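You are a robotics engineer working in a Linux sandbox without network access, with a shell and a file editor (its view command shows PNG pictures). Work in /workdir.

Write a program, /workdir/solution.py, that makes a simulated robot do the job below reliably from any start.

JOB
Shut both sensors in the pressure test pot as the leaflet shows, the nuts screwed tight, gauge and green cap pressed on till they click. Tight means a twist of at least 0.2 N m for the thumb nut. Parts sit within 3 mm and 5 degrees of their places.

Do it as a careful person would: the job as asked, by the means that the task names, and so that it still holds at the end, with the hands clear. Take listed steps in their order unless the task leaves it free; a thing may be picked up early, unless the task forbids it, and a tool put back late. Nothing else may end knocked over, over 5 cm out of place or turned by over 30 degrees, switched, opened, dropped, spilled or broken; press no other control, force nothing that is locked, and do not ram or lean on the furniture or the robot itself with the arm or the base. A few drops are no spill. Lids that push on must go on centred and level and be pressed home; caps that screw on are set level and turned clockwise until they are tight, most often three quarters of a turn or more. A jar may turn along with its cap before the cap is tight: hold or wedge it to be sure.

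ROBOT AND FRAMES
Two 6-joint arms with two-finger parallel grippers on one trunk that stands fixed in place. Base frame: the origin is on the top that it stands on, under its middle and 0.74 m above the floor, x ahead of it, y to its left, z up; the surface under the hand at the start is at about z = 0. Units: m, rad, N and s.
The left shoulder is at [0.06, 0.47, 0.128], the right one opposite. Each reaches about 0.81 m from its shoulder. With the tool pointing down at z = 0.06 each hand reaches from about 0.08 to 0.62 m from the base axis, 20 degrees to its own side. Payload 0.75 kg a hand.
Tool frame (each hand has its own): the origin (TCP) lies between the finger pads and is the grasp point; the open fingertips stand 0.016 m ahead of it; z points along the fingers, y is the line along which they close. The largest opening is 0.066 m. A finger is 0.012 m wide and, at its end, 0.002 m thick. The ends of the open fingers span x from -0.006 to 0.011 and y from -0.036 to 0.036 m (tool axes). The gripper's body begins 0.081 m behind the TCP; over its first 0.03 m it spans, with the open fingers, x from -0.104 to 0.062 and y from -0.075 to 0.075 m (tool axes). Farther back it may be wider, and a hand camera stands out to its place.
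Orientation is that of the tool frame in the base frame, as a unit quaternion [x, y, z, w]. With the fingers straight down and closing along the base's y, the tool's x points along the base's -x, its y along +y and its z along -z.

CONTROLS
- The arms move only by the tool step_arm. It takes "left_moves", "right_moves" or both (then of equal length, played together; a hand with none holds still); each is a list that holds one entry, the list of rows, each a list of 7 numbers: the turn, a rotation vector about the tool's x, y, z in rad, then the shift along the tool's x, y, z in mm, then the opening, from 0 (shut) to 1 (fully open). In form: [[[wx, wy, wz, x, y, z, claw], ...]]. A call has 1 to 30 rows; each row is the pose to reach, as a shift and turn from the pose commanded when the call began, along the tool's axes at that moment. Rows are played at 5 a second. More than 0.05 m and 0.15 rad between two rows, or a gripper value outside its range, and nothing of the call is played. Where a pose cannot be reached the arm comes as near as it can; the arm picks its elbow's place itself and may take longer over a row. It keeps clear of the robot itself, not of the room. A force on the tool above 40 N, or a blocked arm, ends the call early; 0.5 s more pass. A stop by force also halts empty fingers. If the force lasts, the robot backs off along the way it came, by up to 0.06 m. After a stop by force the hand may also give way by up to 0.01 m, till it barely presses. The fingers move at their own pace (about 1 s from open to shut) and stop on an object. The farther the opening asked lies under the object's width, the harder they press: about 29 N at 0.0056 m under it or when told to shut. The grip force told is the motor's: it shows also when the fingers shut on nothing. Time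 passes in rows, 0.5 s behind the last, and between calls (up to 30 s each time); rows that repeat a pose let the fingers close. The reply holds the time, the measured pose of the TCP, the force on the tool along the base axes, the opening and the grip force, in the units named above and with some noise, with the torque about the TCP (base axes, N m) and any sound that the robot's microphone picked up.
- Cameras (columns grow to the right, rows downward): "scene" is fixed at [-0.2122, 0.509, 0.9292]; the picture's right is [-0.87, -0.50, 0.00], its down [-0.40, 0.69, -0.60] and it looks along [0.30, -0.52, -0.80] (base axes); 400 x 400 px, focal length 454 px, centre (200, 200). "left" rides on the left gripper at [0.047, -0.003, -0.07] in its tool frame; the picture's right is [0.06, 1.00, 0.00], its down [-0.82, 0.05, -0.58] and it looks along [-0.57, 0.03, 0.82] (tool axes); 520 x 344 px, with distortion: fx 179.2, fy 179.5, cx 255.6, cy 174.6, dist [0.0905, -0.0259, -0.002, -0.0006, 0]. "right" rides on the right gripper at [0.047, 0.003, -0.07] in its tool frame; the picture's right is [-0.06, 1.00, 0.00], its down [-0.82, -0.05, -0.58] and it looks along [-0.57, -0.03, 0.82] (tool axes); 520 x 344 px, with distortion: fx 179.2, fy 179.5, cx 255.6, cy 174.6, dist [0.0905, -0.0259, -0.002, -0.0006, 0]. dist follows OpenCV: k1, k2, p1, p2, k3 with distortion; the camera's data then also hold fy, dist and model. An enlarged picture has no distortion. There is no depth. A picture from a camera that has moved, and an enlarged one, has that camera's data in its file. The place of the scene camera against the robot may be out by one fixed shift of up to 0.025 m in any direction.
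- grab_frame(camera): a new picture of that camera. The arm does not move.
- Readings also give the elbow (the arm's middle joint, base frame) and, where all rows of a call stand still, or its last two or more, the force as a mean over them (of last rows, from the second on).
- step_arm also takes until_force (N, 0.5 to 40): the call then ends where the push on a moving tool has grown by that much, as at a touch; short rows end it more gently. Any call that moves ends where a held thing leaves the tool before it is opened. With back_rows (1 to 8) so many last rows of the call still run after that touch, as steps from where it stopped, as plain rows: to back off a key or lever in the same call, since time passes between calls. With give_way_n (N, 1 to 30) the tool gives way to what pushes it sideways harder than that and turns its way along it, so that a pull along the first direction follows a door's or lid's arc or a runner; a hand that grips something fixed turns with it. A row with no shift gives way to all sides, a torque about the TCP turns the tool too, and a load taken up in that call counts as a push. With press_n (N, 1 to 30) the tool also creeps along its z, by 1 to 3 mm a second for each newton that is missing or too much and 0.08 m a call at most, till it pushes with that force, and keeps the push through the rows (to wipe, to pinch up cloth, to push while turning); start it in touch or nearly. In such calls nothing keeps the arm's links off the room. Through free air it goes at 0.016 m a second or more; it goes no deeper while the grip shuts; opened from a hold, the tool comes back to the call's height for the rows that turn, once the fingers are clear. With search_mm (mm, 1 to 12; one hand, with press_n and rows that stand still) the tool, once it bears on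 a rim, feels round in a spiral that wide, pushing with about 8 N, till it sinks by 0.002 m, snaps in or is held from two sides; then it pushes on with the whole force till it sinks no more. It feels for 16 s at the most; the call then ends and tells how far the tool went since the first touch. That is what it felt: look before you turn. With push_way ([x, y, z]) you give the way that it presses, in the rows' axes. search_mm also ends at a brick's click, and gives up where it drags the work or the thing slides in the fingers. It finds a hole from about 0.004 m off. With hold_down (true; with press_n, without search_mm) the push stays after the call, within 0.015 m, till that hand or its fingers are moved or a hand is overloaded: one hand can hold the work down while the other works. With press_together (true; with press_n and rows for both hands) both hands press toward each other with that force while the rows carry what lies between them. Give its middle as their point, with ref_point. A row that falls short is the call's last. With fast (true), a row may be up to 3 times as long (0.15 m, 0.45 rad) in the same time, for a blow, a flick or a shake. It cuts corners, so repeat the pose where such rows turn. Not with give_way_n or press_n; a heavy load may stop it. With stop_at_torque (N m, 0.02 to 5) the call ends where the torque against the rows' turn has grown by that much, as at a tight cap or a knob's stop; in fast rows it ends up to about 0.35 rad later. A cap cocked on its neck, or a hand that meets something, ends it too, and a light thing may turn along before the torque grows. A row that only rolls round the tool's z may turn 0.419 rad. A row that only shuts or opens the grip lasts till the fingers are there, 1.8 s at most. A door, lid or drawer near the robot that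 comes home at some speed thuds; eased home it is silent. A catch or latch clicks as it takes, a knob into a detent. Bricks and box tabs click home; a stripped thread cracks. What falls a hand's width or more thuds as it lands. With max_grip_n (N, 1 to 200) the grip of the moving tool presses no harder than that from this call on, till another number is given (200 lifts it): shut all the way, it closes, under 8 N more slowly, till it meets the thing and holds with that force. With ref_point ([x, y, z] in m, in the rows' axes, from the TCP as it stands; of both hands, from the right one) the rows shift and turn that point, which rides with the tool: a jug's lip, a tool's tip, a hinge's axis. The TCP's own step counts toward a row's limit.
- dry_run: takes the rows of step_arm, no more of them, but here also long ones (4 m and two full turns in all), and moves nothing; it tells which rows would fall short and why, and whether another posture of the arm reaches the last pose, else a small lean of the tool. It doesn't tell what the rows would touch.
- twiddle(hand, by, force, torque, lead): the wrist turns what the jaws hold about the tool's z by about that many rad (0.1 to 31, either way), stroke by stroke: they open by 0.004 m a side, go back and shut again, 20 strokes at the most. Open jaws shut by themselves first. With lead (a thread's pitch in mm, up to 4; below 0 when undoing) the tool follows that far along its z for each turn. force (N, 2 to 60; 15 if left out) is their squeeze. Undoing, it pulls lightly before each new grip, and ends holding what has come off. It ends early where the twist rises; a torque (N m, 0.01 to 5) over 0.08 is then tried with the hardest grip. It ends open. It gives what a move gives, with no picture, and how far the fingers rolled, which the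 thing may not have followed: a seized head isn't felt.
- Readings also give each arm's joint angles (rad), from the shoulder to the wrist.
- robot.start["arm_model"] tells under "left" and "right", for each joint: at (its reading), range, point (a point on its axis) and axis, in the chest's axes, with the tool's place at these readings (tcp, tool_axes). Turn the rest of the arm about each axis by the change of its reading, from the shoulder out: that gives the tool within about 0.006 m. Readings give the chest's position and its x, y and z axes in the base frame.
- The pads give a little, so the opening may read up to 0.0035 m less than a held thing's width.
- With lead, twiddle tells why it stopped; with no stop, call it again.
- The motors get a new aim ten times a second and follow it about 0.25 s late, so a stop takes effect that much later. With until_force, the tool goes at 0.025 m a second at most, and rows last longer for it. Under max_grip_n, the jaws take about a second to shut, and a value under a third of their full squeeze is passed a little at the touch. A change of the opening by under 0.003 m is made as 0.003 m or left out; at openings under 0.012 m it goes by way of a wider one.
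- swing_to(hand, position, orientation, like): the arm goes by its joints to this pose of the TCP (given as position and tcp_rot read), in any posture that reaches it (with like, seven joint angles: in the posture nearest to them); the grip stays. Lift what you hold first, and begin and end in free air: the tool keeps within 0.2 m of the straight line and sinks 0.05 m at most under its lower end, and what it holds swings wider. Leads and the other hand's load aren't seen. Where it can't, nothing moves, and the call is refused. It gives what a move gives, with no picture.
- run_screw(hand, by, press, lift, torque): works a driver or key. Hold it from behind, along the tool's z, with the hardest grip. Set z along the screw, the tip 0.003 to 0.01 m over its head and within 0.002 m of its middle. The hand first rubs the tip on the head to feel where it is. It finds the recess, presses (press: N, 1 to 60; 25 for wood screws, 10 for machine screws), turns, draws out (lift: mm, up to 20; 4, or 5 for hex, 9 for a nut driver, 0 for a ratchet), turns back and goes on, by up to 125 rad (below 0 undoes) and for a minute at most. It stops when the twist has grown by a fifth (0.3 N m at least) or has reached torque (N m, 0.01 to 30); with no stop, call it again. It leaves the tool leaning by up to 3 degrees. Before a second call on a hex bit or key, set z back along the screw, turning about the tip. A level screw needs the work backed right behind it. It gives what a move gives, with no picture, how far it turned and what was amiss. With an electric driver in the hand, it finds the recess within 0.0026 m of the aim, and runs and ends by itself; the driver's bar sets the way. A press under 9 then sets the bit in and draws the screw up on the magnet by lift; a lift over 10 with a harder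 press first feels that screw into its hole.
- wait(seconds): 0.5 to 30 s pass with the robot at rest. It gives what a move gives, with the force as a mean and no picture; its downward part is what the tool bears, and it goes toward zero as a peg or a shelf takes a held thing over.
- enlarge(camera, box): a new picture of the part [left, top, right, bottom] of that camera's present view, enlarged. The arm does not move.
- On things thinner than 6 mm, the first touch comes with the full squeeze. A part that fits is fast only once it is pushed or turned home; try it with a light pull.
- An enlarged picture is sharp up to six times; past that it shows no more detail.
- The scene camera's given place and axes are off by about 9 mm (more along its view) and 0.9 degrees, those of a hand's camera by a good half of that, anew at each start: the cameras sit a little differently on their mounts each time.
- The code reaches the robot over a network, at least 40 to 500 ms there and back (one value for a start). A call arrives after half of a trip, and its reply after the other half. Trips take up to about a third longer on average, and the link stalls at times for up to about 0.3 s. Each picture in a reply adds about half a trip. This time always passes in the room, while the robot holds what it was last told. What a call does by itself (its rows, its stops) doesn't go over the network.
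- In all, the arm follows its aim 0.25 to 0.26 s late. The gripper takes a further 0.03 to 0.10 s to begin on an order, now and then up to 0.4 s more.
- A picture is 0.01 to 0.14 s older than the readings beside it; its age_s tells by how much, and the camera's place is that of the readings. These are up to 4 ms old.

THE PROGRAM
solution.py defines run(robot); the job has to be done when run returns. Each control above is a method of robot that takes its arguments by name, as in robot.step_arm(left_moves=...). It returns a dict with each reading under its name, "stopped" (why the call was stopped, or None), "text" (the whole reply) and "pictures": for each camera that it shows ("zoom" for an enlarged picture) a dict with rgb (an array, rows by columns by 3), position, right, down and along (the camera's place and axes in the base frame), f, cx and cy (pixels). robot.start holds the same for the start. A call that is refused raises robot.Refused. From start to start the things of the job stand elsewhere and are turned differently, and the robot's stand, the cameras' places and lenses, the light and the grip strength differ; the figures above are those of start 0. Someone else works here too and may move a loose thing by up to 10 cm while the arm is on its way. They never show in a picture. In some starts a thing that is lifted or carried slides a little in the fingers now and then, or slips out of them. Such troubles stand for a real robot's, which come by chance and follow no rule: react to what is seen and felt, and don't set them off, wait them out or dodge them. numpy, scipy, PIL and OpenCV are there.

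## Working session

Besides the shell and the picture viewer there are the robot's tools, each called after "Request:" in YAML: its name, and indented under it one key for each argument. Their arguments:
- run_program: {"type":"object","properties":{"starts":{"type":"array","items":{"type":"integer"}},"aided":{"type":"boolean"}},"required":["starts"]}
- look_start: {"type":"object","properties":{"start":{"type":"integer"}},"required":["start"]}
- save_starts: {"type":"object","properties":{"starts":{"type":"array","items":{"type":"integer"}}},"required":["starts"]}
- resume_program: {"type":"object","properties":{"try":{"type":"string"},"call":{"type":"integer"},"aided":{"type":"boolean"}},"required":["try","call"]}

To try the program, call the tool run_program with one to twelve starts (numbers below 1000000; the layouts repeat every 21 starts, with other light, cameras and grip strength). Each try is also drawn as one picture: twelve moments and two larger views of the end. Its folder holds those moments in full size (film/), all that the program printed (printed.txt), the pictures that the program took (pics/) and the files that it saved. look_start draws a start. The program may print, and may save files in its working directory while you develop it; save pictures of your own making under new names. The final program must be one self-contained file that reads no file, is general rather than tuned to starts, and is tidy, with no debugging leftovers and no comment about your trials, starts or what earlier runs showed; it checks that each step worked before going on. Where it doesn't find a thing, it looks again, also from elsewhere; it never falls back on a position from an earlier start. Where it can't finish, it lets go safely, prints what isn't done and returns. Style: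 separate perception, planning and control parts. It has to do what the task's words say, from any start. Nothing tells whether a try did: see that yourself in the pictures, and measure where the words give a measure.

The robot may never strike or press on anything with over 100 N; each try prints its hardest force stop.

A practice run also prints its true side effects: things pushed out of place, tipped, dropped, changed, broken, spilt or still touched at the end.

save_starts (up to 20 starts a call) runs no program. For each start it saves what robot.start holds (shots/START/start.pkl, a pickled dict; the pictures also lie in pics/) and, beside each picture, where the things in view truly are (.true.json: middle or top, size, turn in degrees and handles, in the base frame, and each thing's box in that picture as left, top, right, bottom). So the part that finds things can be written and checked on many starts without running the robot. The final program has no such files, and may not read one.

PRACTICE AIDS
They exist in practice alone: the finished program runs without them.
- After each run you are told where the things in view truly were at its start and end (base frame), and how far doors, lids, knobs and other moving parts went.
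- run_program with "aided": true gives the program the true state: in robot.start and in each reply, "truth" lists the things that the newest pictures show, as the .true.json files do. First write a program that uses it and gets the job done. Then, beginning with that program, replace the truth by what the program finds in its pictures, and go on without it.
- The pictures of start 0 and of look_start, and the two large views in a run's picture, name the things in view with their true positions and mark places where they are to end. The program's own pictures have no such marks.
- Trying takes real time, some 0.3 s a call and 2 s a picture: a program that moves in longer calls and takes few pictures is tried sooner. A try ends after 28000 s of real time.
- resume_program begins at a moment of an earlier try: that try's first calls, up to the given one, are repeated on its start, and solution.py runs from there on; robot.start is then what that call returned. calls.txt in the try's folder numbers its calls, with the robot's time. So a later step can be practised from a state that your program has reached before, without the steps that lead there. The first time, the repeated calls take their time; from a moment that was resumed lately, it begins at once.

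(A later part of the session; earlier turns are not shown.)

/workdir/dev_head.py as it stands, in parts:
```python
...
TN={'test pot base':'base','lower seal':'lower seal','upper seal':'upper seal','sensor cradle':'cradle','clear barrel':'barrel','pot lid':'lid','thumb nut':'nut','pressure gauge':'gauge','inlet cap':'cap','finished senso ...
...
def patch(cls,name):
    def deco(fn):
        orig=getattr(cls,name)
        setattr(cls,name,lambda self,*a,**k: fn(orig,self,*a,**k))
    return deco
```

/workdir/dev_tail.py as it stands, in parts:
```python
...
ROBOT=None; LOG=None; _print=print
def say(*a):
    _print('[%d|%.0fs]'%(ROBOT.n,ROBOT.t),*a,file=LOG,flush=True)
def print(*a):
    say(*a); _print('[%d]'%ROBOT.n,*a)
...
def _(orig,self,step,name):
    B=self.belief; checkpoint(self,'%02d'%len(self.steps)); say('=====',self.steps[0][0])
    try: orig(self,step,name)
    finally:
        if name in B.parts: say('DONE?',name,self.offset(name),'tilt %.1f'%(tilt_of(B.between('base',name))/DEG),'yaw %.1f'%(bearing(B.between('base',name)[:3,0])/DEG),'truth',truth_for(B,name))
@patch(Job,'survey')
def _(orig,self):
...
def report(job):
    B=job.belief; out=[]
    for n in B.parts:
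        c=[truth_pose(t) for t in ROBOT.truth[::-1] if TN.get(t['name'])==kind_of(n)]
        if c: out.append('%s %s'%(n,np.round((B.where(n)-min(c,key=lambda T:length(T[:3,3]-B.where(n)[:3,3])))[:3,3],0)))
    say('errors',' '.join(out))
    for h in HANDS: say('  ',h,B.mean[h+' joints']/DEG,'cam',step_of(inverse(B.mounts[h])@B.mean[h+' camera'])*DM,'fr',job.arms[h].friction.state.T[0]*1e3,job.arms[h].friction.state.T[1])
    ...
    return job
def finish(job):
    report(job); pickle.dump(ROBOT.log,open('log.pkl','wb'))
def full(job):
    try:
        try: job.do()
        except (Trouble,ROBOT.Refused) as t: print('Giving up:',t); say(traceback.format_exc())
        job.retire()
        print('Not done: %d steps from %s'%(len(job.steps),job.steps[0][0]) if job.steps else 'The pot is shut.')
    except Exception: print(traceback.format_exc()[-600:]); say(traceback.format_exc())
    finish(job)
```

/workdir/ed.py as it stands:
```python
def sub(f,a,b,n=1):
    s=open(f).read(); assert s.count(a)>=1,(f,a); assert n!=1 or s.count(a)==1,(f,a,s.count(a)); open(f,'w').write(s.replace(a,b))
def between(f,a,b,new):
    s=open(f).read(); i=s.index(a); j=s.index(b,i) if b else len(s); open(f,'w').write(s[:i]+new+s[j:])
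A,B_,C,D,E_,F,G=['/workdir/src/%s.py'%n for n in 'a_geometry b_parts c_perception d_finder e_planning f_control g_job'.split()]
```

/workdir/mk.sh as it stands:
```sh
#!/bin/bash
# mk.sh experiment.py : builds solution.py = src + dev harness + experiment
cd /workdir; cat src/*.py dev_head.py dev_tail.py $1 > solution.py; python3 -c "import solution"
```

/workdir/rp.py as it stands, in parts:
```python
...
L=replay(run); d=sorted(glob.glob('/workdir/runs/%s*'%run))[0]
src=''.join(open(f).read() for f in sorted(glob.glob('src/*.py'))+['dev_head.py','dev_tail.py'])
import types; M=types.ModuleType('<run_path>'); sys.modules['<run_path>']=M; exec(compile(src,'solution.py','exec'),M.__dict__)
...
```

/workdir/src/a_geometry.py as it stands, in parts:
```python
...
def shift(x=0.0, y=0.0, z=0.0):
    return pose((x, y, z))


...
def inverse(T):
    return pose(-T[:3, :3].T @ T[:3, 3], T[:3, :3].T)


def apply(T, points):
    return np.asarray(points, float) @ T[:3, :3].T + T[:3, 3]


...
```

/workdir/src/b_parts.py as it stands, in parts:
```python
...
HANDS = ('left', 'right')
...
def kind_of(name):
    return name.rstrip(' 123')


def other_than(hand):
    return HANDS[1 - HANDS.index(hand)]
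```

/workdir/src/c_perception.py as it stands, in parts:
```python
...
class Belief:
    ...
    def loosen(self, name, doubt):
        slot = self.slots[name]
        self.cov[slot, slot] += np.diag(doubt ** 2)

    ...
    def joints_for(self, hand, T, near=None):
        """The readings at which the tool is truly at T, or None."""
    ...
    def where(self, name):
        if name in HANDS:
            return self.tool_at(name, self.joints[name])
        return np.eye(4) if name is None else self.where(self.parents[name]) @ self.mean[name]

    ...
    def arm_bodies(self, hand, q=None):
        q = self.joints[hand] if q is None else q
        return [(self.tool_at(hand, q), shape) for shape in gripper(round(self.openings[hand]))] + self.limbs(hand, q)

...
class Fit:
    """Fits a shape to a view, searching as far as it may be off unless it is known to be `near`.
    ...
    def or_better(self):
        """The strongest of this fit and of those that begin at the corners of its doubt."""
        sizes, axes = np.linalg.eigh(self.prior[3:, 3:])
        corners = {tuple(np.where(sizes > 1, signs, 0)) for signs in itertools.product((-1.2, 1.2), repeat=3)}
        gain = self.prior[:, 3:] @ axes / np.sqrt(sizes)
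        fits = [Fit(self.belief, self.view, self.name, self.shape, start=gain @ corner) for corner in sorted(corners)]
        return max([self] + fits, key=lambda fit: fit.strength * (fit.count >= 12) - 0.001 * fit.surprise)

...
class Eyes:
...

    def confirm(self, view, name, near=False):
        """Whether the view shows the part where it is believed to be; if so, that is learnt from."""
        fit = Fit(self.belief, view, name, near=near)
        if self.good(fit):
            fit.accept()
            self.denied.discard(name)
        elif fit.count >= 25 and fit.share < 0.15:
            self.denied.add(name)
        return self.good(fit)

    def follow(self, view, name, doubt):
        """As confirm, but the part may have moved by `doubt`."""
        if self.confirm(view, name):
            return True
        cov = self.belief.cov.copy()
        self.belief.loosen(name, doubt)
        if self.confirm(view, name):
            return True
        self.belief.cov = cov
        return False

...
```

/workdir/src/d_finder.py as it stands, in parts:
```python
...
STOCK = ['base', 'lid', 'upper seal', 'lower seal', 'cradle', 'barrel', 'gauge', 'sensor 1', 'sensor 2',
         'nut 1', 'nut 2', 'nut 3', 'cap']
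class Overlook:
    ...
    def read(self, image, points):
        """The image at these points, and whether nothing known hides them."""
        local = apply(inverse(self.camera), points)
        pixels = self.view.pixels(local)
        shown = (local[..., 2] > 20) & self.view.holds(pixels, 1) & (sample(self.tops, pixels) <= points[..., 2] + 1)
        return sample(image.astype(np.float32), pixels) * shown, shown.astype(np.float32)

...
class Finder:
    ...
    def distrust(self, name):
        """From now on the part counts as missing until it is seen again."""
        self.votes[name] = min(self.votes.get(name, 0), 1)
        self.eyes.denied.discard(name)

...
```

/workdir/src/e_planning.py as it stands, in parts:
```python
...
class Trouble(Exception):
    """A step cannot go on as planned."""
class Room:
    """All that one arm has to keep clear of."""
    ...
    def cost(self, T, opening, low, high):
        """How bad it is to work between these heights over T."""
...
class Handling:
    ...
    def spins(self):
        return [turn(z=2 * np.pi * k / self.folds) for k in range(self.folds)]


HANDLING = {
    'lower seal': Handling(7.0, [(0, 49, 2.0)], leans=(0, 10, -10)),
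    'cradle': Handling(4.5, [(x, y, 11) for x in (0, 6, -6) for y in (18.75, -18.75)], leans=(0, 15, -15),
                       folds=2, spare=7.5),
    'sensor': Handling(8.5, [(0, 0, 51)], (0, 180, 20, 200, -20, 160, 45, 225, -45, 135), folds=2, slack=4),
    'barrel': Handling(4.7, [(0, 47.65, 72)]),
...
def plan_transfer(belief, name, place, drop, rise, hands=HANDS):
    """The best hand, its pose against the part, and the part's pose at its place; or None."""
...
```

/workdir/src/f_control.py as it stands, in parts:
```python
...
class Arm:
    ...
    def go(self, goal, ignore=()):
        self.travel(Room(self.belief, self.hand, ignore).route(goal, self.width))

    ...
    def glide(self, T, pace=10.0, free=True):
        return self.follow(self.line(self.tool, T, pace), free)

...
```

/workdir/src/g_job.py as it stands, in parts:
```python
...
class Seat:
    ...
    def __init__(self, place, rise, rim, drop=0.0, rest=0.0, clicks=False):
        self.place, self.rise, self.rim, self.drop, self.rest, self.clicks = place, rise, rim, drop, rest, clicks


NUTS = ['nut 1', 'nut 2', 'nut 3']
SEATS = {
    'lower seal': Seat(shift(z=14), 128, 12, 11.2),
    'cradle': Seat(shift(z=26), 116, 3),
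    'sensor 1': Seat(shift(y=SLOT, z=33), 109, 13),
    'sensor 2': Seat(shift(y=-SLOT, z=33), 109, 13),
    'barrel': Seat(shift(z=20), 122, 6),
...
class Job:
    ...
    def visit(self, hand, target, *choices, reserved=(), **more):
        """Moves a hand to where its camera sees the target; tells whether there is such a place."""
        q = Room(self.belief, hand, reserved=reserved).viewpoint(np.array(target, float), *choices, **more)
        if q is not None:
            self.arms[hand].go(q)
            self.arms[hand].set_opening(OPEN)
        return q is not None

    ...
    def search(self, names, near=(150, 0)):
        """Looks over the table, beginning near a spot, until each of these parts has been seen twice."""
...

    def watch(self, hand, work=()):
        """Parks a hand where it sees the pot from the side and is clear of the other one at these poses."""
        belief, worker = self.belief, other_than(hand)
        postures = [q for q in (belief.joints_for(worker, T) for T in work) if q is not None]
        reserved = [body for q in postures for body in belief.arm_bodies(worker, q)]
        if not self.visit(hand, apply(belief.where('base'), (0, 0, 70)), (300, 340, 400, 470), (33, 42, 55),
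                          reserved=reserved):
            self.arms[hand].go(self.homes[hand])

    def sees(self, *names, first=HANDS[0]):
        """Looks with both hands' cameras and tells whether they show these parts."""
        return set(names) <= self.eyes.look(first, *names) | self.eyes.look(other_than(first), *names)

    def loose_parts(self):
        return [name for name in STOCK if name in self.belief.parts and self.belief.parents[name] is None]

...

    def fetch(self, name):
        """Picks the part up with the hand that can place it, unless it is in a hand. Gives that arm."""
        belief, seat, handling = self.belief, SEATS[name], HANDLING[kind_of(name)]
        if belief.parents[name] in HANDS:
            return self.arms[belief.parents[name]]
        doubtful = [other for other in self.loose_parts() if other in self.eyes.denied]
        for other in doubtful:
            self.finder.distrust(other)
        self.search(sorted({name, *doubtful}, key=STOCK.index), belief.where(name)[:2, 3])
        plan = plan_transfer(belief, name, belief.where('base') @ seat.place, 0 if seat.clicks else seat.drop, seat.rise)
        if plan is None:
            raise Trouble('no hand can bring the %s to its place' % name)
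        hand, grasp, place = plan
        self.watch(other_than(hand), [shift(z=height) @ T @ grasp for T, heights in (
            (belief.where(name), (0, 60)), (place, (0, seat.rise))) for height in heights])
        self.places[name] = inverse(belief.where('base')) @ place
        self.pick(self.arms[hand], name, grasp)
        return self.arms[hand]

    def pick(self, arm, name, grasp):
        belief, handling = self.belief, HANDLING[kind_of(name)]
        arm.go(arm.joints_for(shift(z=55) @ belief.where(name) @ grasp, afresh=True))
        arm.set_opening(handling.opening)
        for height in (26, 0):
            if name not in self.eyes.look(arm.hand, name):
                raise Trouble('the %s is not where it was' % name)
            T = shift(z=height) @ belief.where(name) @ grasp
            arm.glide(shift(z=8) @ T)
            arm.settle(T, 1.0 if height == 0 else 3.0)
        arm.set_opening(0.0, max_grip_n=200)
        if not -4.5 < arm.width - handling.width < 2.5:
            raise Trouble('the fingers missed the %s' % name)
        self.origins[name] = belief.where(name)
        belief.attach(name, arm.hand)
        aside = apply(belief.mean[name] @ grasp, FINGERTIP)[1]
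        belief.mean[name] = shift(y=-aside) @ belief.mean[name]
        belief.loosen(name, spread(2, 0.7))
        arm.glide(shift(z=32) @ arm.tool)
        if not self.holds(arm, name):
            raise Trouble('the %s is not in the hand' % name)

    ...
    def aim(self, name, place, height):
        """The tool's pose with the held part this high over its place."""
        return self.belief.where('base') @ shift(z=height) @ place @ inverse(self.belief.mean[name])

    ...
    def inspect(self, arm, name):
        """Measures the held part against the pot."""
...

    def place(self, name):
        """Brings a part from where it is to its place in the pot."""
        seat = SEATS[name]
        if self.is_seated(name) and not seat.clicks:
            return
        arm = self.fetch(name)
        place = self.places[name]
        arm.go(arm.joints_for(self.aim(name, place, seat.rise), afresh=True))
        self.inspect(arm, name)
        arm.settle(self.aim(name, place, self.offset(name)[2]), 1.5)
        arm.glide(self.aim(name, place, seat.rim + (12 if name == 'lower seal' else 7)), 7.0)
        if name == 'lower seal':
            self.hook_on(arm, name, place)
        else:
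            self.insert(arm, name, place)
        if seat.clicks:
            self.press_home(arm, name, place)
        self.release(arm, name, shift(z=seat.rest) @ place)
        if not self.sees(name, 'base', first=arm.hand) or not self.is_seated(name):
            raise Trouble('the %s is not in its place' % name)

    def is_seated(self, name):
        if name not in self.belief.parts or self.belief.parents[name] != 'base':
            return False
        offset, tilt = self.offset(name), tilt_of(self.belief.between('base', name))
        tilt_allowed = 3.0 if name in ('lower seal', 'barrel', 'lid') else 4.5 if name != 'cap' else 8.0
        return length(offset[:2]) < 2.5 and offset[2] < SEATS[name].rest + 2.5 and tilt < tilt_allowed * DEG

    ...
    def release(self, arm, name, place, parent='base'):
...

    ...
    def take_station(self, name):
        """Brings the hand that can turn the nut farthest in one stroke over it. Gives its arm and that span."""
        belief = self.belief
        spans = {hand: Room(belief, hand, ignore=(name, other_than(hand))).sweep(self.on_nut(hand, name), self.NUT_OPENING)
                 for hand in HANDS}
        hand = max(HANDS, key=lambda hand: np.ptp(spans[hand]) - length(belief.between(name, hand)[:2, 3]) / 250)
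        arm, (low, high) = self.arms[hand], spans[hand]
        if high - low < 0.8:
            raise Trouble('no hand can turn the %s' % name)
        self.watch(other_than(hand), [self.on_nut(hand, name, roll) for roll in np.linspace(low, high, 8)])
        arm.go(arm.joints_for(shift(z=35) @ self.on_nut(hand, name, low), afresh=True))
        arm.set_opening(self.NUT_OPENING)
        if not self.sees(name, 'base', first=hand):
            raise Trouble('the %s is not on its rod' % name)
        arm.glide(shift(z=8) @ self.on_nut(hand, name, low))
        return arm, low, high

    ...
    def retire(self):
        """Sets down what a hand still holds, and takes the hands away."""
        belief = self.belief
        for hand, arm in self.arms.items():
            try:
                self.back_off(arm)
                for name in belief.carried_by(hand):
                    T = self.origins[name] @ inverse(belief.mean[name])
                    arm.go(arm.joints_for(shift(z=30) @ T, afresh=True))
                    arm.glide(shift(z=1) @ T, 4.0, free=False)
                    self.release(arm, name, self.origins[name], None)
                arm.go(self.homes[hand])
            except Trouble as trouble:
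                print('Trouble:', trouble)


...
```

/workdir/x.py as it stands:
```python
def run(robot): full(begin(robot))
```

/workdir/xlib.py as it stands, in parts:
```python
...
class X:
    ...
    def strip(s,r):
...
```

```bash
cd /workdir && python3 - <<'E'
from ed import *
sub(C,'''    def confirm(self, view, name, near=False):
        """Whether the view shows the part where it is believed to be; if so, that is learnt from."""
        fit = Fit(self.belief, view, name, near=near)
''','''    def confirm(self, view, name, near=False, thorough=False):
        """Whether the view shows the part where it is believed to be; if so, that is learnt from."""
        fit = Fit(self.belief, view, name, near=near)
        if thorough and fit.count >= 12:
            fit = fit.or_better()
''')
sub(C,"""        self.belief.loosen(name, doubt)
        if self.confirm(view, name):""","""        self.belief.loosen(name, doubt)
        if self.confirm(view, name, thorough=True):""")
s=open(E_).read()
s+='''

def plan_placing(belief, name, place, drop, rise):
    """The best pose at its place for a part as it sits in the hand; or None."""
    handling, hand = HANDLING[kind_of(name)], belief.parents[name]
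    room, grasp = Room(belief, hand, ignore=(other_than(hand),)), inverse(belief.mean[name])
    poses = [place @ spin for spin in handling.spins()]
    costs = [room.cost(T @ grasp, handling.loose, drop, rise) + 2 * (T is not poses[0]) for T in poses]
    return poses[np.argmin(costs)] if min(costs) < np.inf else None
'''
open(E_,'w').write(s)
between(G,"    def fetch(self, name):","    def pick(self","""    def fetch(self, name):
        \"\"\"Picks the part up with the hand that can place it.\"\"\"
        belief, seat = self.belief, SEATS[name]
        doubtful = [other for other in self.loose_parts() if other in self.eyes.denied]
        for other in doubtful:
            self.finder.distrust(other)
        self.search(sorted({name, *doubtful}, key=STOCK.index), belief.where(name)[:2, 3])
        plan = plan_transfer(belief, name, belief.where('base') @ seat.place, seat.lowest, seat.rise)
        if plan is None:
            raise Trouble('no hand can bring the %s to its place' % name)
        hand, grasp, place = plan
        self.make_way(hand, [shift(z=height) @ T @ grasp for T, heights in (
            (belief.where(name), (0, 60)), (place, (0, seat.rise))) for height in heights])
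        self.places[name] = inverse(belief.where('base')) @ place
        self.pick(self.arms[hand], name, grasp)

""")
sub(G,"""        self.place, self.rise, self.rim, self.drop, self.rest, self.clicks = place, rise, rim, drop, rest, clicks
""","""        self.place, self.rise, self.rim, self.drop, self.rest, self.clicks = place, rise, rim, drop, rest, clicks
        self.lowest = 0.0 if clicks else drop
""")
between(G,"    def watch(self, hand","    def sees(self","""    def make_way(self, worker, work=()):
        \"\"\"Parks the other hand where it sees the pot from the side and is clear of the worker at these poses.\"\"\"
        belief, hand = self.belief, other_than(worker)
        postures = [q for q in (belief.joints_for(worker, T) for T in work) if q is not None]
        reserved = [body for q in postures for body in belief.arm_bodies(worker, q)]
        if not self.visit(hand, apply(belief.where('base'), (0, 0, 70)), (300, 340, 400, 470), (33, 42, 55),
                          reserved=reserved):
            self.arms[hand].go(self.homes[hand])

""")
sub(G,"self.watch(other_than(hand), [self.on_nut","self.make_way(hand, [self.on_nut")
sub(G,"""        arm = self.fetch(name)
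        place = self.places[name]
        arm.go(arm.joints_for(self.aim(name, place, seat.rise), afresh=True))
        self.inspect(arm, name)
""","""        if self.belief.parents[name] not in HANDS:
            self.fetch(name)
        arm = self.arms[self.belief.parents[name]]
        place = self.carry_over(arm, name)
""")
sub(G,"""    def is_seated(self, name):""","""    def carry_over(self, arm, name):
        \"\"\"Carries the held part over its place, minding how it has slid in the fingers. Gives its pose to be.\"\"\"
        belief, seat = self.belief, SEATS[name]
        for there in (False, True):
            planned = belief.where('base') @ self.places[name]
            place = plan_placing(belief, name, planned, seat.lowest, seat.rise)
            if place is None and kind_of(name) not in ('sensor', 'gauge'):
                self.put_back(arm, name)
                raise Trouble('the %s has to be gripped anew' % name)
            turned = place is not None and not np.allclose(place, planned)
            if turned:
                self.places[name] = inverse(belief.where('base')) @ place
                self.make_way(arm.hand, [self.aim(name, self.places[name], height) for height in (0, seat.rise)])
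            if turned or not there:
                arm.go(arm.joints_for(self.aim(name, self.places[name], seat.rise), afresh=True))
                self.inspect(arm, name)
        return self.places[name]

    def put_back(self, arm, name):
        T = self.origins[name] @ inverse(self.belief.mean[name])
        arm.go(arm.joints_for(shift(z=30) @ T, afresh=True))
        arm.glide(shift(z=5) @ T, 5.0)
        arm.glide(shift(z=0.5) @ T, 2.0, free=False)
        self.release(arm, name, self.origins[name], None)

    def is_seated(self, name):""")
sub(G,"""                    T = self.origins[name] @ inverse(belief.mean[name])
                    arm.go(arm.joints_for(shift(z=30) @ T, afresh=True))
                    arm.glide(shift(z=1) @ T, 4.0, free=False)
                    self.release(arm, name, self.origins[name], None)
""","""                    self.put_back(arm, name)
""")
sub('dev_tail.py',"""    try: orig(self,step,name)
    finally:
        if name""","""    try: orig(self,step,name)
    finally:
        finish(self,False)
        if name""")
sub('dev_tail.py',"""def finish(job):
    report(job); pickle""","""@patch(Job,'recover')
def _(orig,self,name):
    say('recover',name,'believed',self.belief.where(name)[:3,3],self.belief.parents[name],'truth',[(t['centre'],t['tilt']) for t in ROBOT.last if TN.get(t['name'])==kind_of(name)]); orig(self,name)
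def finish(job,rep=True):
    if rep: report(job)
    pickle""")
sub('dev_tail.py',"""    except Exception: print(traceback.format_exc()[-600:])""","""    except Exception: print(traceback.format_exc()[-400:])""")
sub('dev_tail.py',"""print('Giving up:',t); say(traceback.format_exc())""","""print('Giving up:',t); say(*[l.strip() for l in traceback.format_exc().split('\\n') if 'File' in l][-5:])""")
E
./mk.sh x.py; python3 rp.py 038_start3 75; cut -c1-200 runs/rp/log.txt | tail -12
```

```text
diverged at 70: step_arm
[55|108s] DONE? lower seal [-0.65 -0.33 -2.05] tilt 1.8 yaw 75.0 truth {'centre': [0.2, -0.008, 0.017], 'yaw': -104.0, 'tilt': 0, 'foot_top_z': [0.014, 0.02]}
[55|108s] CHECKPOINT 20
[55|108s] ===== put in the cradle
[56|111s] pick cradle left at [ 21.69 321.53  24.57] lean 15 q [ 1.84 -0.22  2.59  0.03  1.01 -0.09]
[59|118s]   look left cradle:239/0.91/15
[62|122s]   look left cradle:238/0.90/3
[67|129s]   look left cradle:230/0.81/20
[67|129s] held: width 3.5 vs plan [ 0.12  8.49 -0.34 -1.14 -0.02 -0.91]
[70|143s] DONE? cradle [ -1.47  -0.88 113.95] tilt 0.5 yaw -0.1 truth {'centre': [0.2, -0.009, 0.149], 'yaw': 93.0, 'tilt': 2, 'foot_top_z': [0.138, 0.161]}
[70|143s] errors base [-1. -0.  0.] upper seal [-2.  1. -1.] lower seal [-1. -0. -2.] cradle [-1.  1.  2.] barrel [-3.  0.  0.] lid [ 0. -1. -0.] gauge [-0. -3. -0.] nut 1 [ 2. -3. -0.] nut 2 [ 2. -2.
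[70|143s]    left [ 0.64  0.39  0.11 -3.01  0.86  1.67  0.   -0.15 -0.25 -0.34 -1.15  0.  ] cam [ 0.2   0.32 -0.29 -0.05  4.02  4.41] fr [ 12.    -2.65  12.     1.86 -12.   -12.  ] [1.8  0.92 0.5  0.9
[70|143s]    right [ 2.67  0.82 -0.84 -6.42 -0.57  2.13  0.    0.13  0.28 -0.28 -0.78  0.  ] cam [ 0.52 -0.25 -0.35 -0.72  0.33  2.1 ] fr [-0.78  2.84 -4.1   0.74 -1.78 -1.13] [0.95 0.87 0.81 0.87 0.9
```

Request:
run_program:
  starts: [1,2,3,4,5,6,7,8]
  aided: true

```text
start 1: the program ran to its end; ended at 217 s after 104 calls; force stops 0; side effects: none; picture: runs/039_start1/film.png
truly, at the start (base frame, m): test pot base middle [0.245, 0.006, 0.065], turned -83.0 degrees; lower seal middle [0.053, 0.201, 0.012], turned -75.0 degrees; sensor cradle middle [0.075, 0.338, 0.01], turned -101.0 degrees; finished sensor middle [0.042, -0.1, 0.038], turned -93.0 degrees; finished sensor middle [0.076, -0.101, 0.038], turned -93.0 degrees; clear barrel middle [0.21, 0.342, 0.045], turned -108.0 degrees; upper seal middle [0.263, 0.182, 0.004], turned -71.0 degrees; pot lid middle [0.204, -0.187, 0.018], turned -97.0 degrees; thumb nut middle [0.137, -0.305, 0.008], turned -90.0 degrees; thumb nut middle [0.318, -0.346, 0.008], turned -89.0 degrees; thumb nut middle [0.362, -0.225, 0.008], turned -57.0 degrees; pressure gauge middle [0.056, -0.177, 0.027], turned -93.0 degrees; inlet cap middle [0.19, -0.373, 0.007], turned -116.0 degrees; leaflet middle [0.524, 0.061, 0.133], turned -105.0 degrees; sensor holder middle [0.058, -0.131, 0.008], turned -93.0 degrees; seal rest middle [0.053, 0.201, 0.005], turned -75.0 degrees
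truly, at the end (base frame, m): test pot base middle [0.245, 0.006, 0.065], turned -83.0 degrees; lower seal middle [0.259, 0.007, 0.017], turned -85.0 degrees; sensor cradle middle [0.075, 0.338, 0.01], turned -101.0 degrees; finished sensor middle [0.042, -0.1, 0.038], turned -93.0 degrees; finished sensor middle [0.076, -0.101, 0.038], turned -93.0 degrees; clear barrel middle [0.21, 0.342, 0.045], turned -108.0 degrees; upper seal middle [0.263, 0.182, 0.004], turned -71.0 degrees; pot lid middle [0.204, -0.187, 0.018], turned -97.0 degrees; thumb nut middle [0.137, -0.305, 0.008], turned -90.0 degrees; thumb nut middle [0.318, -0.346, 0.008], turned -89.0 degrees; thumb nut middle [0.362, -0.225, 0.008], turned -57.0 degrees; pressure gauge middle [0.056, -0.177, 0.027], turned -93.0 degrees; inlet cap middle [0.19, -0.373, 0.007], turned -116.0 degrees; leaflet middle [0.524, 0.061, 0.133], turned -105.0 degrees; sensor holder middle [0.058, -0.131, 0.008], turned -93.0 degrees; seal rest middle [0.051, 0.202, 0.005], turned -72.0 degrees
[43] Trouble: the lower seal has to be gripped anew
[80] Trouble: no hand can bring the cradle to its place
[88] Trouble: no hand can bring the cradle to its place
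[94] Trouble: no hand can bring the cradle to its place
[100] Trouble: no hand can bring the cradle to its place
[100] Giving up: no hand can bring the cradle to its place
[104] Not done: 20 steps from put in the cradle

start 2: the program ran to its end; ended at 1275 s after 683 calls; force stops 0; side effects: none; picture: runs/039_start2/film.png
truly, at the start (base frame, m): test pot base middle [0.206, -0.005, 0.065], turned -88.0 degrees; lower seal middle [0.047, 0.154, 0.012], turned -71.0 degrees; sensor cradle middle [0.031, 0.311, 0.01], turned -103.0 degrees; finished sensor middle [0.013, -0.14, 0.038], turned -87.0 degrees; finished sensor middle [0.047, -0.138, 0.038], turned -87.0 degrees; clear barrel middle [0.187, 0.32, 0.045], turned -79.0 degrees; upper seal middle [0.242, 0.171, 0.004], turned -82.0 degrees; pot lid middle [0.194, -0.211, 0.018], turned -78.0 degrees; thumb nut middle [0.027, -0.307, 0.008], turned -69.0 degrees; thumb nut middle [0.114, -0.355, 0.008], turned -100.0 degrees; thumb nut middle [0.339, -0.315, 0.008], turned -113.0 degrees; pressure gauge middle [0.035, -0.215, 0.027], turned -87.0 degrees; inlet cap middle [0.106, -0.318, 0.007], turned -88.0 degrees; safety goggles middle [0.6, 0.54, 0.037], turned -76.0 degrees; leaflet middle [0.524, -0.048, 0.133], turned -100.0 degrees
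truly, at the end (base frame, m): test pot base middle [0.201, -0.007, 0.065], turned -90.0 degrees; lower seal middle [0.217, -0.007, 0.017], turned -75.0 degrees; sensor cradle middle [0.216, -0.007, 0.036], turned 89.0 degrees; finished sensor middle [0.206, -0.007, 0.067], turned -91.0 degrees; finished sensor middle [0.226, -0.008, 0.067], turned -91.0 degrees; clear barrel middle [0.217, -0.007, 0.065], turned -28.0 degrees; pot lid middle [0.217, -0.007, 0.125], turned -90.0 degrees; thumb nut middle [0.278, -0.008, 0.128], turned -69.0 degrees; thumb nut middle [0.186, 0.046, 0.128], turned 8.0 degrees; thumb nut middle [0.185, -0.061, 0.128], turned -140.0 degrees; pressure gauge middle [0.217, -0.007, 0.153], turned -83.0 degrees; inlet cap middle [0.125, -0.007, 0.031], turned 6.0 degrees; seal rest middle [0.047, 0.154, 0.005], turned -71.0 degrees; sensor holder middle [0.032, -0.169, 0.008], turned -87.0 degrees; safety goggles middle [0.6, 0.54, 0.037], turned -76.0 degrees; leaflet middle [0.524, -0.048, 0.133], turned -100.0 degrees
[683] Trouble: the right hand has no clear way
[683] The pot is shut.

start 3: the program ran to its end; ended at 266 s after 146 calls; force stops 0; side effects: none; picture: runs/039_start3/film.png
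truly, at the start (base frame, m): test pot base middle [0.186, -0.009, 0.065], turned -88.0 degrees; lower seal middle [0.055, 0.149, 0.012], turned -97.0 degrees; sensor cradle middle [0.045, 0.322, 0.01], turned -110.0 degrees; finished sensor middle [0.049, -0.171, 0.038], turned -103.0 degrees; finished sensor middle [0.083, -0.179, 0.038], turned -103.0 degrees; clear barrel middle [0.221, 0.368, 0.045], turned -116.0 degrees; upper seal middle [0.286, 0.189, 0.004], turned -112.0 degrees; pot lid middle [0.209, -0.203, 0.018], turned -80.0 degrees; thumb nut middle [0.135, -0.343, 0.008], turned -100.0 degrees; thumb nut middle [0.186, -0.368, 0.008], turned -99.0 degrees; thumb nut middle [0.288, -0.345, 0.008], turned -81.0 degrees; pressure gauge middle [0.049, -0.249, 0.027], turned -103.0 degrees; safety goggles middle [0.6, 0.54, 0.037], turned -76.0 degrees; sensor holder middle [0.059, -0.204, 0.008], turned -103.0 degrees; leaflet middle [0.531, -0.084, 0.133], turned -83.0 degrees
truly, at the end (base frame, m): test pot base middle [0.186, -0.009, 0.065], turned -88.0 degrees; lower seal middle [0.2, -0.008, 0.017], turned -106.0 degrees; sensor cradle middle [0.043, 0.318, 0.01], turned -110.0 degrees; finished sensor middle [0.049, -0.171, 0.038], turned -103.0 degrees; finished sensor middle [0.083, -0.179, 0.038], turned -103.0 degrees; clear barrel middle [0.221, 0.368, 0.045], turned -116.0 degrees; upper seal middle [0.286, 0.189, 0.004], turned -112.0 degrees; pot lid middle [0.209, -0.203, 0.018], turned -80.0 degrees; thumb nut middle [0.135, -0.343, 0.008], turned -100.0 degrees; thumb nut middle [0.186, -0.368, 0.008], turned -99.0 degrees; thumb nut middle [0.288, -0.345, 0.008], turned -81.0 degrees; pressure gauge middle [0.049, -0.249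, 0.027], turned -103.0 degrees; safety goggles middle [0.6, 0.54, 0.037], turned -76.0 degrees; sensor holder middle [0.059, -0.204, 0.008], turned -103.0 degrees; leaflet middle [0.531, -0.084, 0.133], turned -83.0 degrees
[70] Trouble: the cradle has to be gripped anew
[94] Trouble: the cradle has to be gripped anew
[118] Trouble: the cradle has to be gripped anew
[142] Trouble: the cradle has to be gripped anew
[142] Giving up: the cradle has to be gripped anew
[146] Not done: 20 steps from put in the cradle

start 4: the program ran to its end; ended at 319 s after 159 calls; force stops 0; side effects: none; picture: runs/039_start4/film.png
truly, at the start (base frame, m): test pot base middle [0.244, -0.001, 0.065], turned -84.0 degrees; lower seal middle [0.045, 0.173, 0.012], turned -80.0 degrees; sensor cradle middle [0.098, 0.344, 0.01], turned -86.0 degrees; finished sensor middle [0.035, -0.183, 0.038], turned -86.0 degrees; finished sensor middle [0.068, -0.18, 0.038], turned -86.0 degrees; clear barrel middle [0.249, 0.328, 0.045], turned -112.0 degrees; upper seal middle [0.274, 0.183, 0.004], turned -84.0 degrees; pot lid middle [0.207, -0.22, 0.018], turned -89.0 degrees; thumb nut middle [0.209, -0.334, 0.008], turned -97.0 degrees; thumb nut middle [0.283, -0.345, 0.008], turned -101.0 degrees; pressure gauge middle [0.056, -0.257, 0.027], turned -86.0 degrees; safety goggles middle [0.6, 0.54, 0.037], turned -76.0 degrees; box of wood screws middle [0.64, -0.55, 0.026], turned -98.0 degrees; leaflet middle [0.492, -0.08, 0.133], turned -83.0 degrees; sensor holder middle [0.053, -0.211, 0.008], turned -86.0 degrees
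truly, at the end (base frame, m): test pot base middle [0.244, -0.001, 0.065], turned -84.0 degrees; lower seal middle [0.259, 0.001, 0.017], turned -70.0 degrees; sensor cradle middle [0.099, 0.336, 0.01], turned -83.0 degrees; finished sensor middle [0.035, -0.183, 0.038], turned -86.0 degrees; finished sensor middle [0.068, -0.18, 0.038], turned -86.0 degrees; clear barrel middle [0.249, 0.328, 0.045], turned -112.0 degrees; upper seal middle [0.274, 0.183, 0.004], turned -84.0 degrees; pot lid middle [0.207, -0.22, 0.018], turned -89.0 degrees; thumb nut middle [0.209, -0.334, 0.008], turned -97.0 degrees; thumb nut middle [0.283, -0.345, 0.008], turned -101.0 degrees; pressure gauge middle [0.056, -0.257, 0.027], turned -86.0 degrees; safety goggles middle [0.6, 0.54, 0.037], turned -76.0 degrees; box of wood screws middle [0.64, -0.55, 0.026], turned -98.0 degrees; leaflet middle [0.492, -0.08, 0.133], turned -83.0 degrees; sensor holder middle [0.053, -0.211, 0.008], turned -86.0 degrees
[76] Trouble: the cradle has to be gripped anew
[102] Trouble: the cradle has to be gripped anew
[130] Trouble: the cradle has to be gripped anew
[155] Trouble: the cradle has to be gripped anew
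[155] Giving up: the cradle has to be gripped anew
[159] Not done: 20 steps from put in the cradle

start 5: the program ran to its end; ended at 275 s after 121 calls; force stops 0; side effects: none; picture: runs/039_start5/film.png
truly, at the start (base frame, m): test pot base middle [0.235, -0.002, 0.065], turned -103.0 degrees; lower seal middle [0.047, 0.129, 0.012], turned -74.0 degrees; sensor cradle middle [0.009, 0.274, 0.01], turned -74.0 degrees; finished sensor middle [0.012, -0.171, 0.038], turned -106.0 degrees; finished sensor middle [0.045, -0.18, 0.038], turned -106.0 degrees; clear barrel middle [0.18, 0.338, 0.045], turned -111.0 degrees; upper seal middle [0.204, 0.187, 0.004], turned -107.0 degrees; pot lid middle [0.227, -0.201, 0.018], turned -87.0 degrees; thumb nut middle [0.127, -0.361, 0.008], turned -87.0 degrees; thumb nut middle [0.339, -0.336, 0.008], turned -120.0 degrees; thumb nut middle [0.182, -0.36, 0.008], turned -123.0 degrees; pressure gauge middle [0.008, -0.248, 0.027], turned -106.0 degrees; inlet cap middle [0.107, -0.324, 0.007], turned -92.0 degrees; leaflet middle [0.479, 0.118, 0.133], turned -88.0 degrees; box of wood screws middle [0.64, -0.55, 0.026], turned -98.0 degrees; seal rest middle [0.047, 0.129, 0.005], turned -74.0 degrees
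truly, at the end (base frame, m): test pot base middle [0.235, -0.002, 0.065], turned -103.0 degrees; lower seal middle [0.249, -0.006, 0.023], turned -70.0 degrees; sensor cradle middle [0.009, 0.274, 0.01], turned -74.0 degrees; finished sensor middle [0.012, -0.171, 0.038], turned -106.0 degrees; finished sensor middle [0.045, -0.18, 0.038], turned -106.0 degrees; clear barrel middle [0.18, 0.338, 0.045], turned -111.0 degrees; upper seal middle [0.204, 0.187, 0.004], turned -107.0 degrees; pot lid middle [0.227, -0.201, 0.018], turned -87.0 degrees; thumb nut middle [0.127, -0.361, 0.008], turned -87.0 degrees; thumb nut middle [0.339, -0.336, 0.008], turned -120.0 degrees; thumb nut middle [0.182, -0.36, 0.008], turned -123.0 degrees; pressure gauge middle [0.008, -0.248, 0.027], turned -106.0 degrees; inlet cap middle [0.107, -0.324, 0.007], turned -92.0 degrees; leaflet middle [0.479, 0.118, 0.133], turned -88.0 degrees; seal rest middle [0.048, 0.126, 0.005], turned -74.0 degrees; box of wood screws middle [0.64, -0.55, 0.026], turned -98.0 degrees
[44] Trouble: the lower seal has to be gripped anew
[73] Trouble: the lower seal has to be gripped anew
[112] Trouble: the lower seal is not in its place
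[116] Trouble: no hand can bring the lower seal to its place
[116] Giving up: no hand can bring the lower seal to its place
[121] Not done: 21 steps from put in the lower seal

start 6: the program ran to its end; ended at 829 s after 453 calls; force stops 0; side effects: none; picture: runs/039_start6/film.png
truly, at the start (base frame, m): test pot base middle [0.181, 0.017, 0.065], turned -93.0 degrees; lower seal middle [0.073, 0.171, 0.012], turned -93.0 degrees; sensor cradle middle [0.089, 0.307, 0.01], turned -122.0 degrees; finished sensor middle [0.042, -0.177, 0.038], turned -120.0 degrees; finished sensor middle [0.071, -0.194, 0.038], turned -120.0 degrees; clear barrel middle [0.225, 0.33, 0.045], turned -112.0 degrees; upper seal middle [0.229, 0.184, 0.004], turned -78.0 degrees; pot lid middle [0.224, -0.211, 0.018], turned -103.0 degrees; thumb nut middle [0.155, -0.332, 0.008], turned -101.0 degrees; thumb nut middle [0.232, -0.369, 0.008], turned -85.0 degrees; thumb nut middle [0.296, -0.346, 0.008], turned -126.0 degrees; pressure gauge middle [0.019, -0.251, 0.027], turned -120.0 degrees; inlet cap middle [0.175, -0.381, 0.007], turned -74.0 degrees; leaflet middle [0.534, 0.027, 0.133], turned -98.0 degrees; seal rest middle [0.073, 0.171, 0.005], turned -93.0 degrees; sensor holder middle [0.041, -0.211, 0.008], turned -120.0 degrees
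truly, at the end (base frame, m): test pot base middle [0.184, 0.015, 0.065], turned -94.0 degrees; clear barrel middle [0.198, 0.014, 0.065], turned -120.0 degrees; upper seal middle [0.198, 0.013, 0.109], turned -89.0 degrees; pot lid middle [0.199, 0.014, 0.126], turned -94.0 degrees; thumb nut middle [0.155, -0.332, 0.008], turned -101.0 degrees; thumb nut middle [0.171, 0.069, 0.134], turned -152.0 degrees; thumb nut middle [0.26, 0.01, 0.129], turned -156.0 degrees; pressure gauge middle [0.019, -0.251, 0.027], turned -120.0 degrees; seal rest middle [0.073, 0.17, 0.005], turned -92.0 degrees; sensor holder middle [0.041, -0.211, 0.008], turned -120.0 degrees
[40] Trouble: the lower seal has to be gripped anew
[65] Trouble: the lower seal has to be gripped anew
[122] Trouble: the cradle has to be gripped anew
[435] Trouble: the right hand cannot reach
[440] Trouble: the right hand cannot reach
[445] Trouble: the right hand cannot reach
[450] Trouble: the right hand cannot reach
[450] Giving up: the right hand cannot reach
[451] Trouble: the left hand has no room where it has to go
[453] Not done: 11 steps from run down nut 2

start 7: the program ran to its end; ended at 296 s after 146 calls; force stops 0; side effects: none; picture: runs/039_start7/film.png
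truly, at the start (base frame, m): test pot base middle [0.208, 0.049, 0.065], turned -81.0 degrees; lower seal middle [0.017, 0.129, 0.012], turned -85.0 degrees; sensor cradle middle [0.105, 0.297, 0.01], turned -89.0 degrees; finished sensor middle [0.031, -0.136, 0.038], turned -104.0 degrees; finished sensor middle [0.064, -0.144, 0.038], turned -104.0 degrees; clear barrel middle [0.302, 0.385, 0.045], turned -68.0 degrees; upper seal middle [0.236, 0.215, 0.004], turned -101.0 degrees; pot lid middle [0.214, -0.151, 0.018], turned -72.0 degrees; thumb nut middle [0.141, -0.312, 0.008], turned -119.0 degrees; thumb nut middle [0.19, -0.322, 0.008], turned -111.0 degrees; thumb nut middle [0.251, -0.319, 0.008], turned -105.0 degrees; pressure gauge middle [0.029, -0.213, 0.027], turned -104.0 degrees; inlet cap middle [0.013, -0.29, 0.007], turned -91.0 degrees; safety goggles middle [0.6, 0.59, 0.037], turned -76.0 degrees; sensor holder middle [0.04, -0.169, 0.008], turned -104.0 degrees; leaflet middle [0.521, 0.067, 0.133], turned -71.0 degrees
truly, at the end (base frame, m): test pot base middle [0.208, 0.049, 0.065], turned -81.0 degrees; lower seal middle [0.223, 0.051, 0.017], turned -82.0 degrees; sensor cradle middle [0.105, 0.299, 0.01], turned -88.0 degrees; finished sensor middle [0.031, -0.136, 0.038], turned -104.0 degrees; finished sensor middle [0.064, -0.144, 0.038], turned -104.0 degrees; clear barrel middle [0.302, 0.385, 0.045], turned -68.0 degrees; upper seal middle [0.236, 0.215, 0.004], turned -101.0 degrees; pot lid middle [0.214, -0.151, 0.018], turned -72.0 degrees; thumb nut middle [0.141, -0.312, 0.008], turned -119.0 degrees; thumb nut middle [0.19, -0.322, 0.008], turned -111.0 degrees; thumb nut middle [0.251, -0.319, 0.008], turned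 -105.0 degrees; pressure gauge middle [0.029, -0.213, 0.027], turned -104.0 degrees; inlet cap middle [0.013, -0.29, 0.007], turned -91.0 degrees; safety goggles middle [0.6, 0.59, 0.037], turned -76.0 degrees; sensor holder middle [0.04, -0.169, 0.008], turned -104.0 degrees; leaflet middle [0.521, 0.067, 0.133], turned -71.0 degrees
[70] Trouble: the cradle has to be gripped anew
[94] Trouble: the cradle has to be gripped anew
[118] Trouble: the cradle has to be gripped anew
[142] Trouble: the cradle has to be gripped anew
[142] Giving up: the cradle has to be gripped anew
[146] Not done: 20 steps from put in the cradle

start 8: the program ran to its end; ended at 1413 s after 832 calls; force stops 0; side effects: none; picture: runs/039_start8/film.png
truly, at the start (base frame, m): test pot base middle [0.173, 0.003, 0.065], turned 104.0 degrees; lower seal middle [0.266, -0.205, 0.012], turned 79.0 degrees; sensor cradle middle [0.246, -0.338, 0.01], turned 102.0 degrees; finished sensor middle [0.295, 0.179, 0.038], turned 75.0 degrees; finished sensor middle [0.262, 0.188, 0.038], turned 75.0 degrees; clear barrel middle [0.11, -0.324, 0.045], turned 128.0 degrees; upper seal middle [0.075, -0.161, 0.004], turned 91.0 degrees; pot lid middle [0.004, 0.19, 0.018], turned 93.0 degrees; thumb nut middle [0.188, 0.235, 0.008], turned 127.0 degrees; thumb nut middle [-0.08, 0.313, 0.008], turned 113.0 degrees; pressure gauge middle [0.298, 0.257, 0.027], turned 75.0 degrees; inlet cap middle [0.27, 0.325, 0.007], turned 96.0 degrees; sensor holder middle [0.286, 0.212, 0.008], turned 75.0 degrees; seal rest middle [0.266, -0.205, 0.005], turned 79.0 degrees
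truly, at the end (base frame, m): test pot base middle [0.179, 0.011, 0.065], turned 107.0 degrees; lower seal middle [0.165, 0.007, 0.017], turned 84.0 degrees; sensor cradle middle [0.164, 0.007, 0.036], turned -73.0 degrees; finished sensor middle [0.174, 0.01, 0.067], turned 107.0 degrees; finished sensor middle [0.154, 0.004, 0.067], turned 107.0 degrees; clear barrel middle [0.164, 0.007, 0.065], turned 51.0 degrees; pot lid middle [0.165, 0.006, 0.125], turned 107.0 degrees; thumb nut middle [0.21, -0.036, 0.128], turned 119.0 degrees; thumb nut middle [0.105, -0.012, 0.128], turned 9.0 degrees; thumb nut middle [0.178, 0.067, 0.128], turned 88.0 degrees; pressure gauge middle [0.165, 0.006, 0.153], turned 71.0 degrees; inlet cap middle [0.251, 0.033, 0.031], turned 85.0 degrees; sensor holder middle [0.287, 0.212, 0.008], turned 75.0 degrees; seal rest middle [0.269, -0.203, 0.005], turned 79.0 degrees
[234] Trouble: the barrel is not down
[450] Trouble: the nut 2 is not down
[760] Trouble: the gauge is not down
[805] Trouble: the cap is not seen over the pot
[832] The pot is shut.
```

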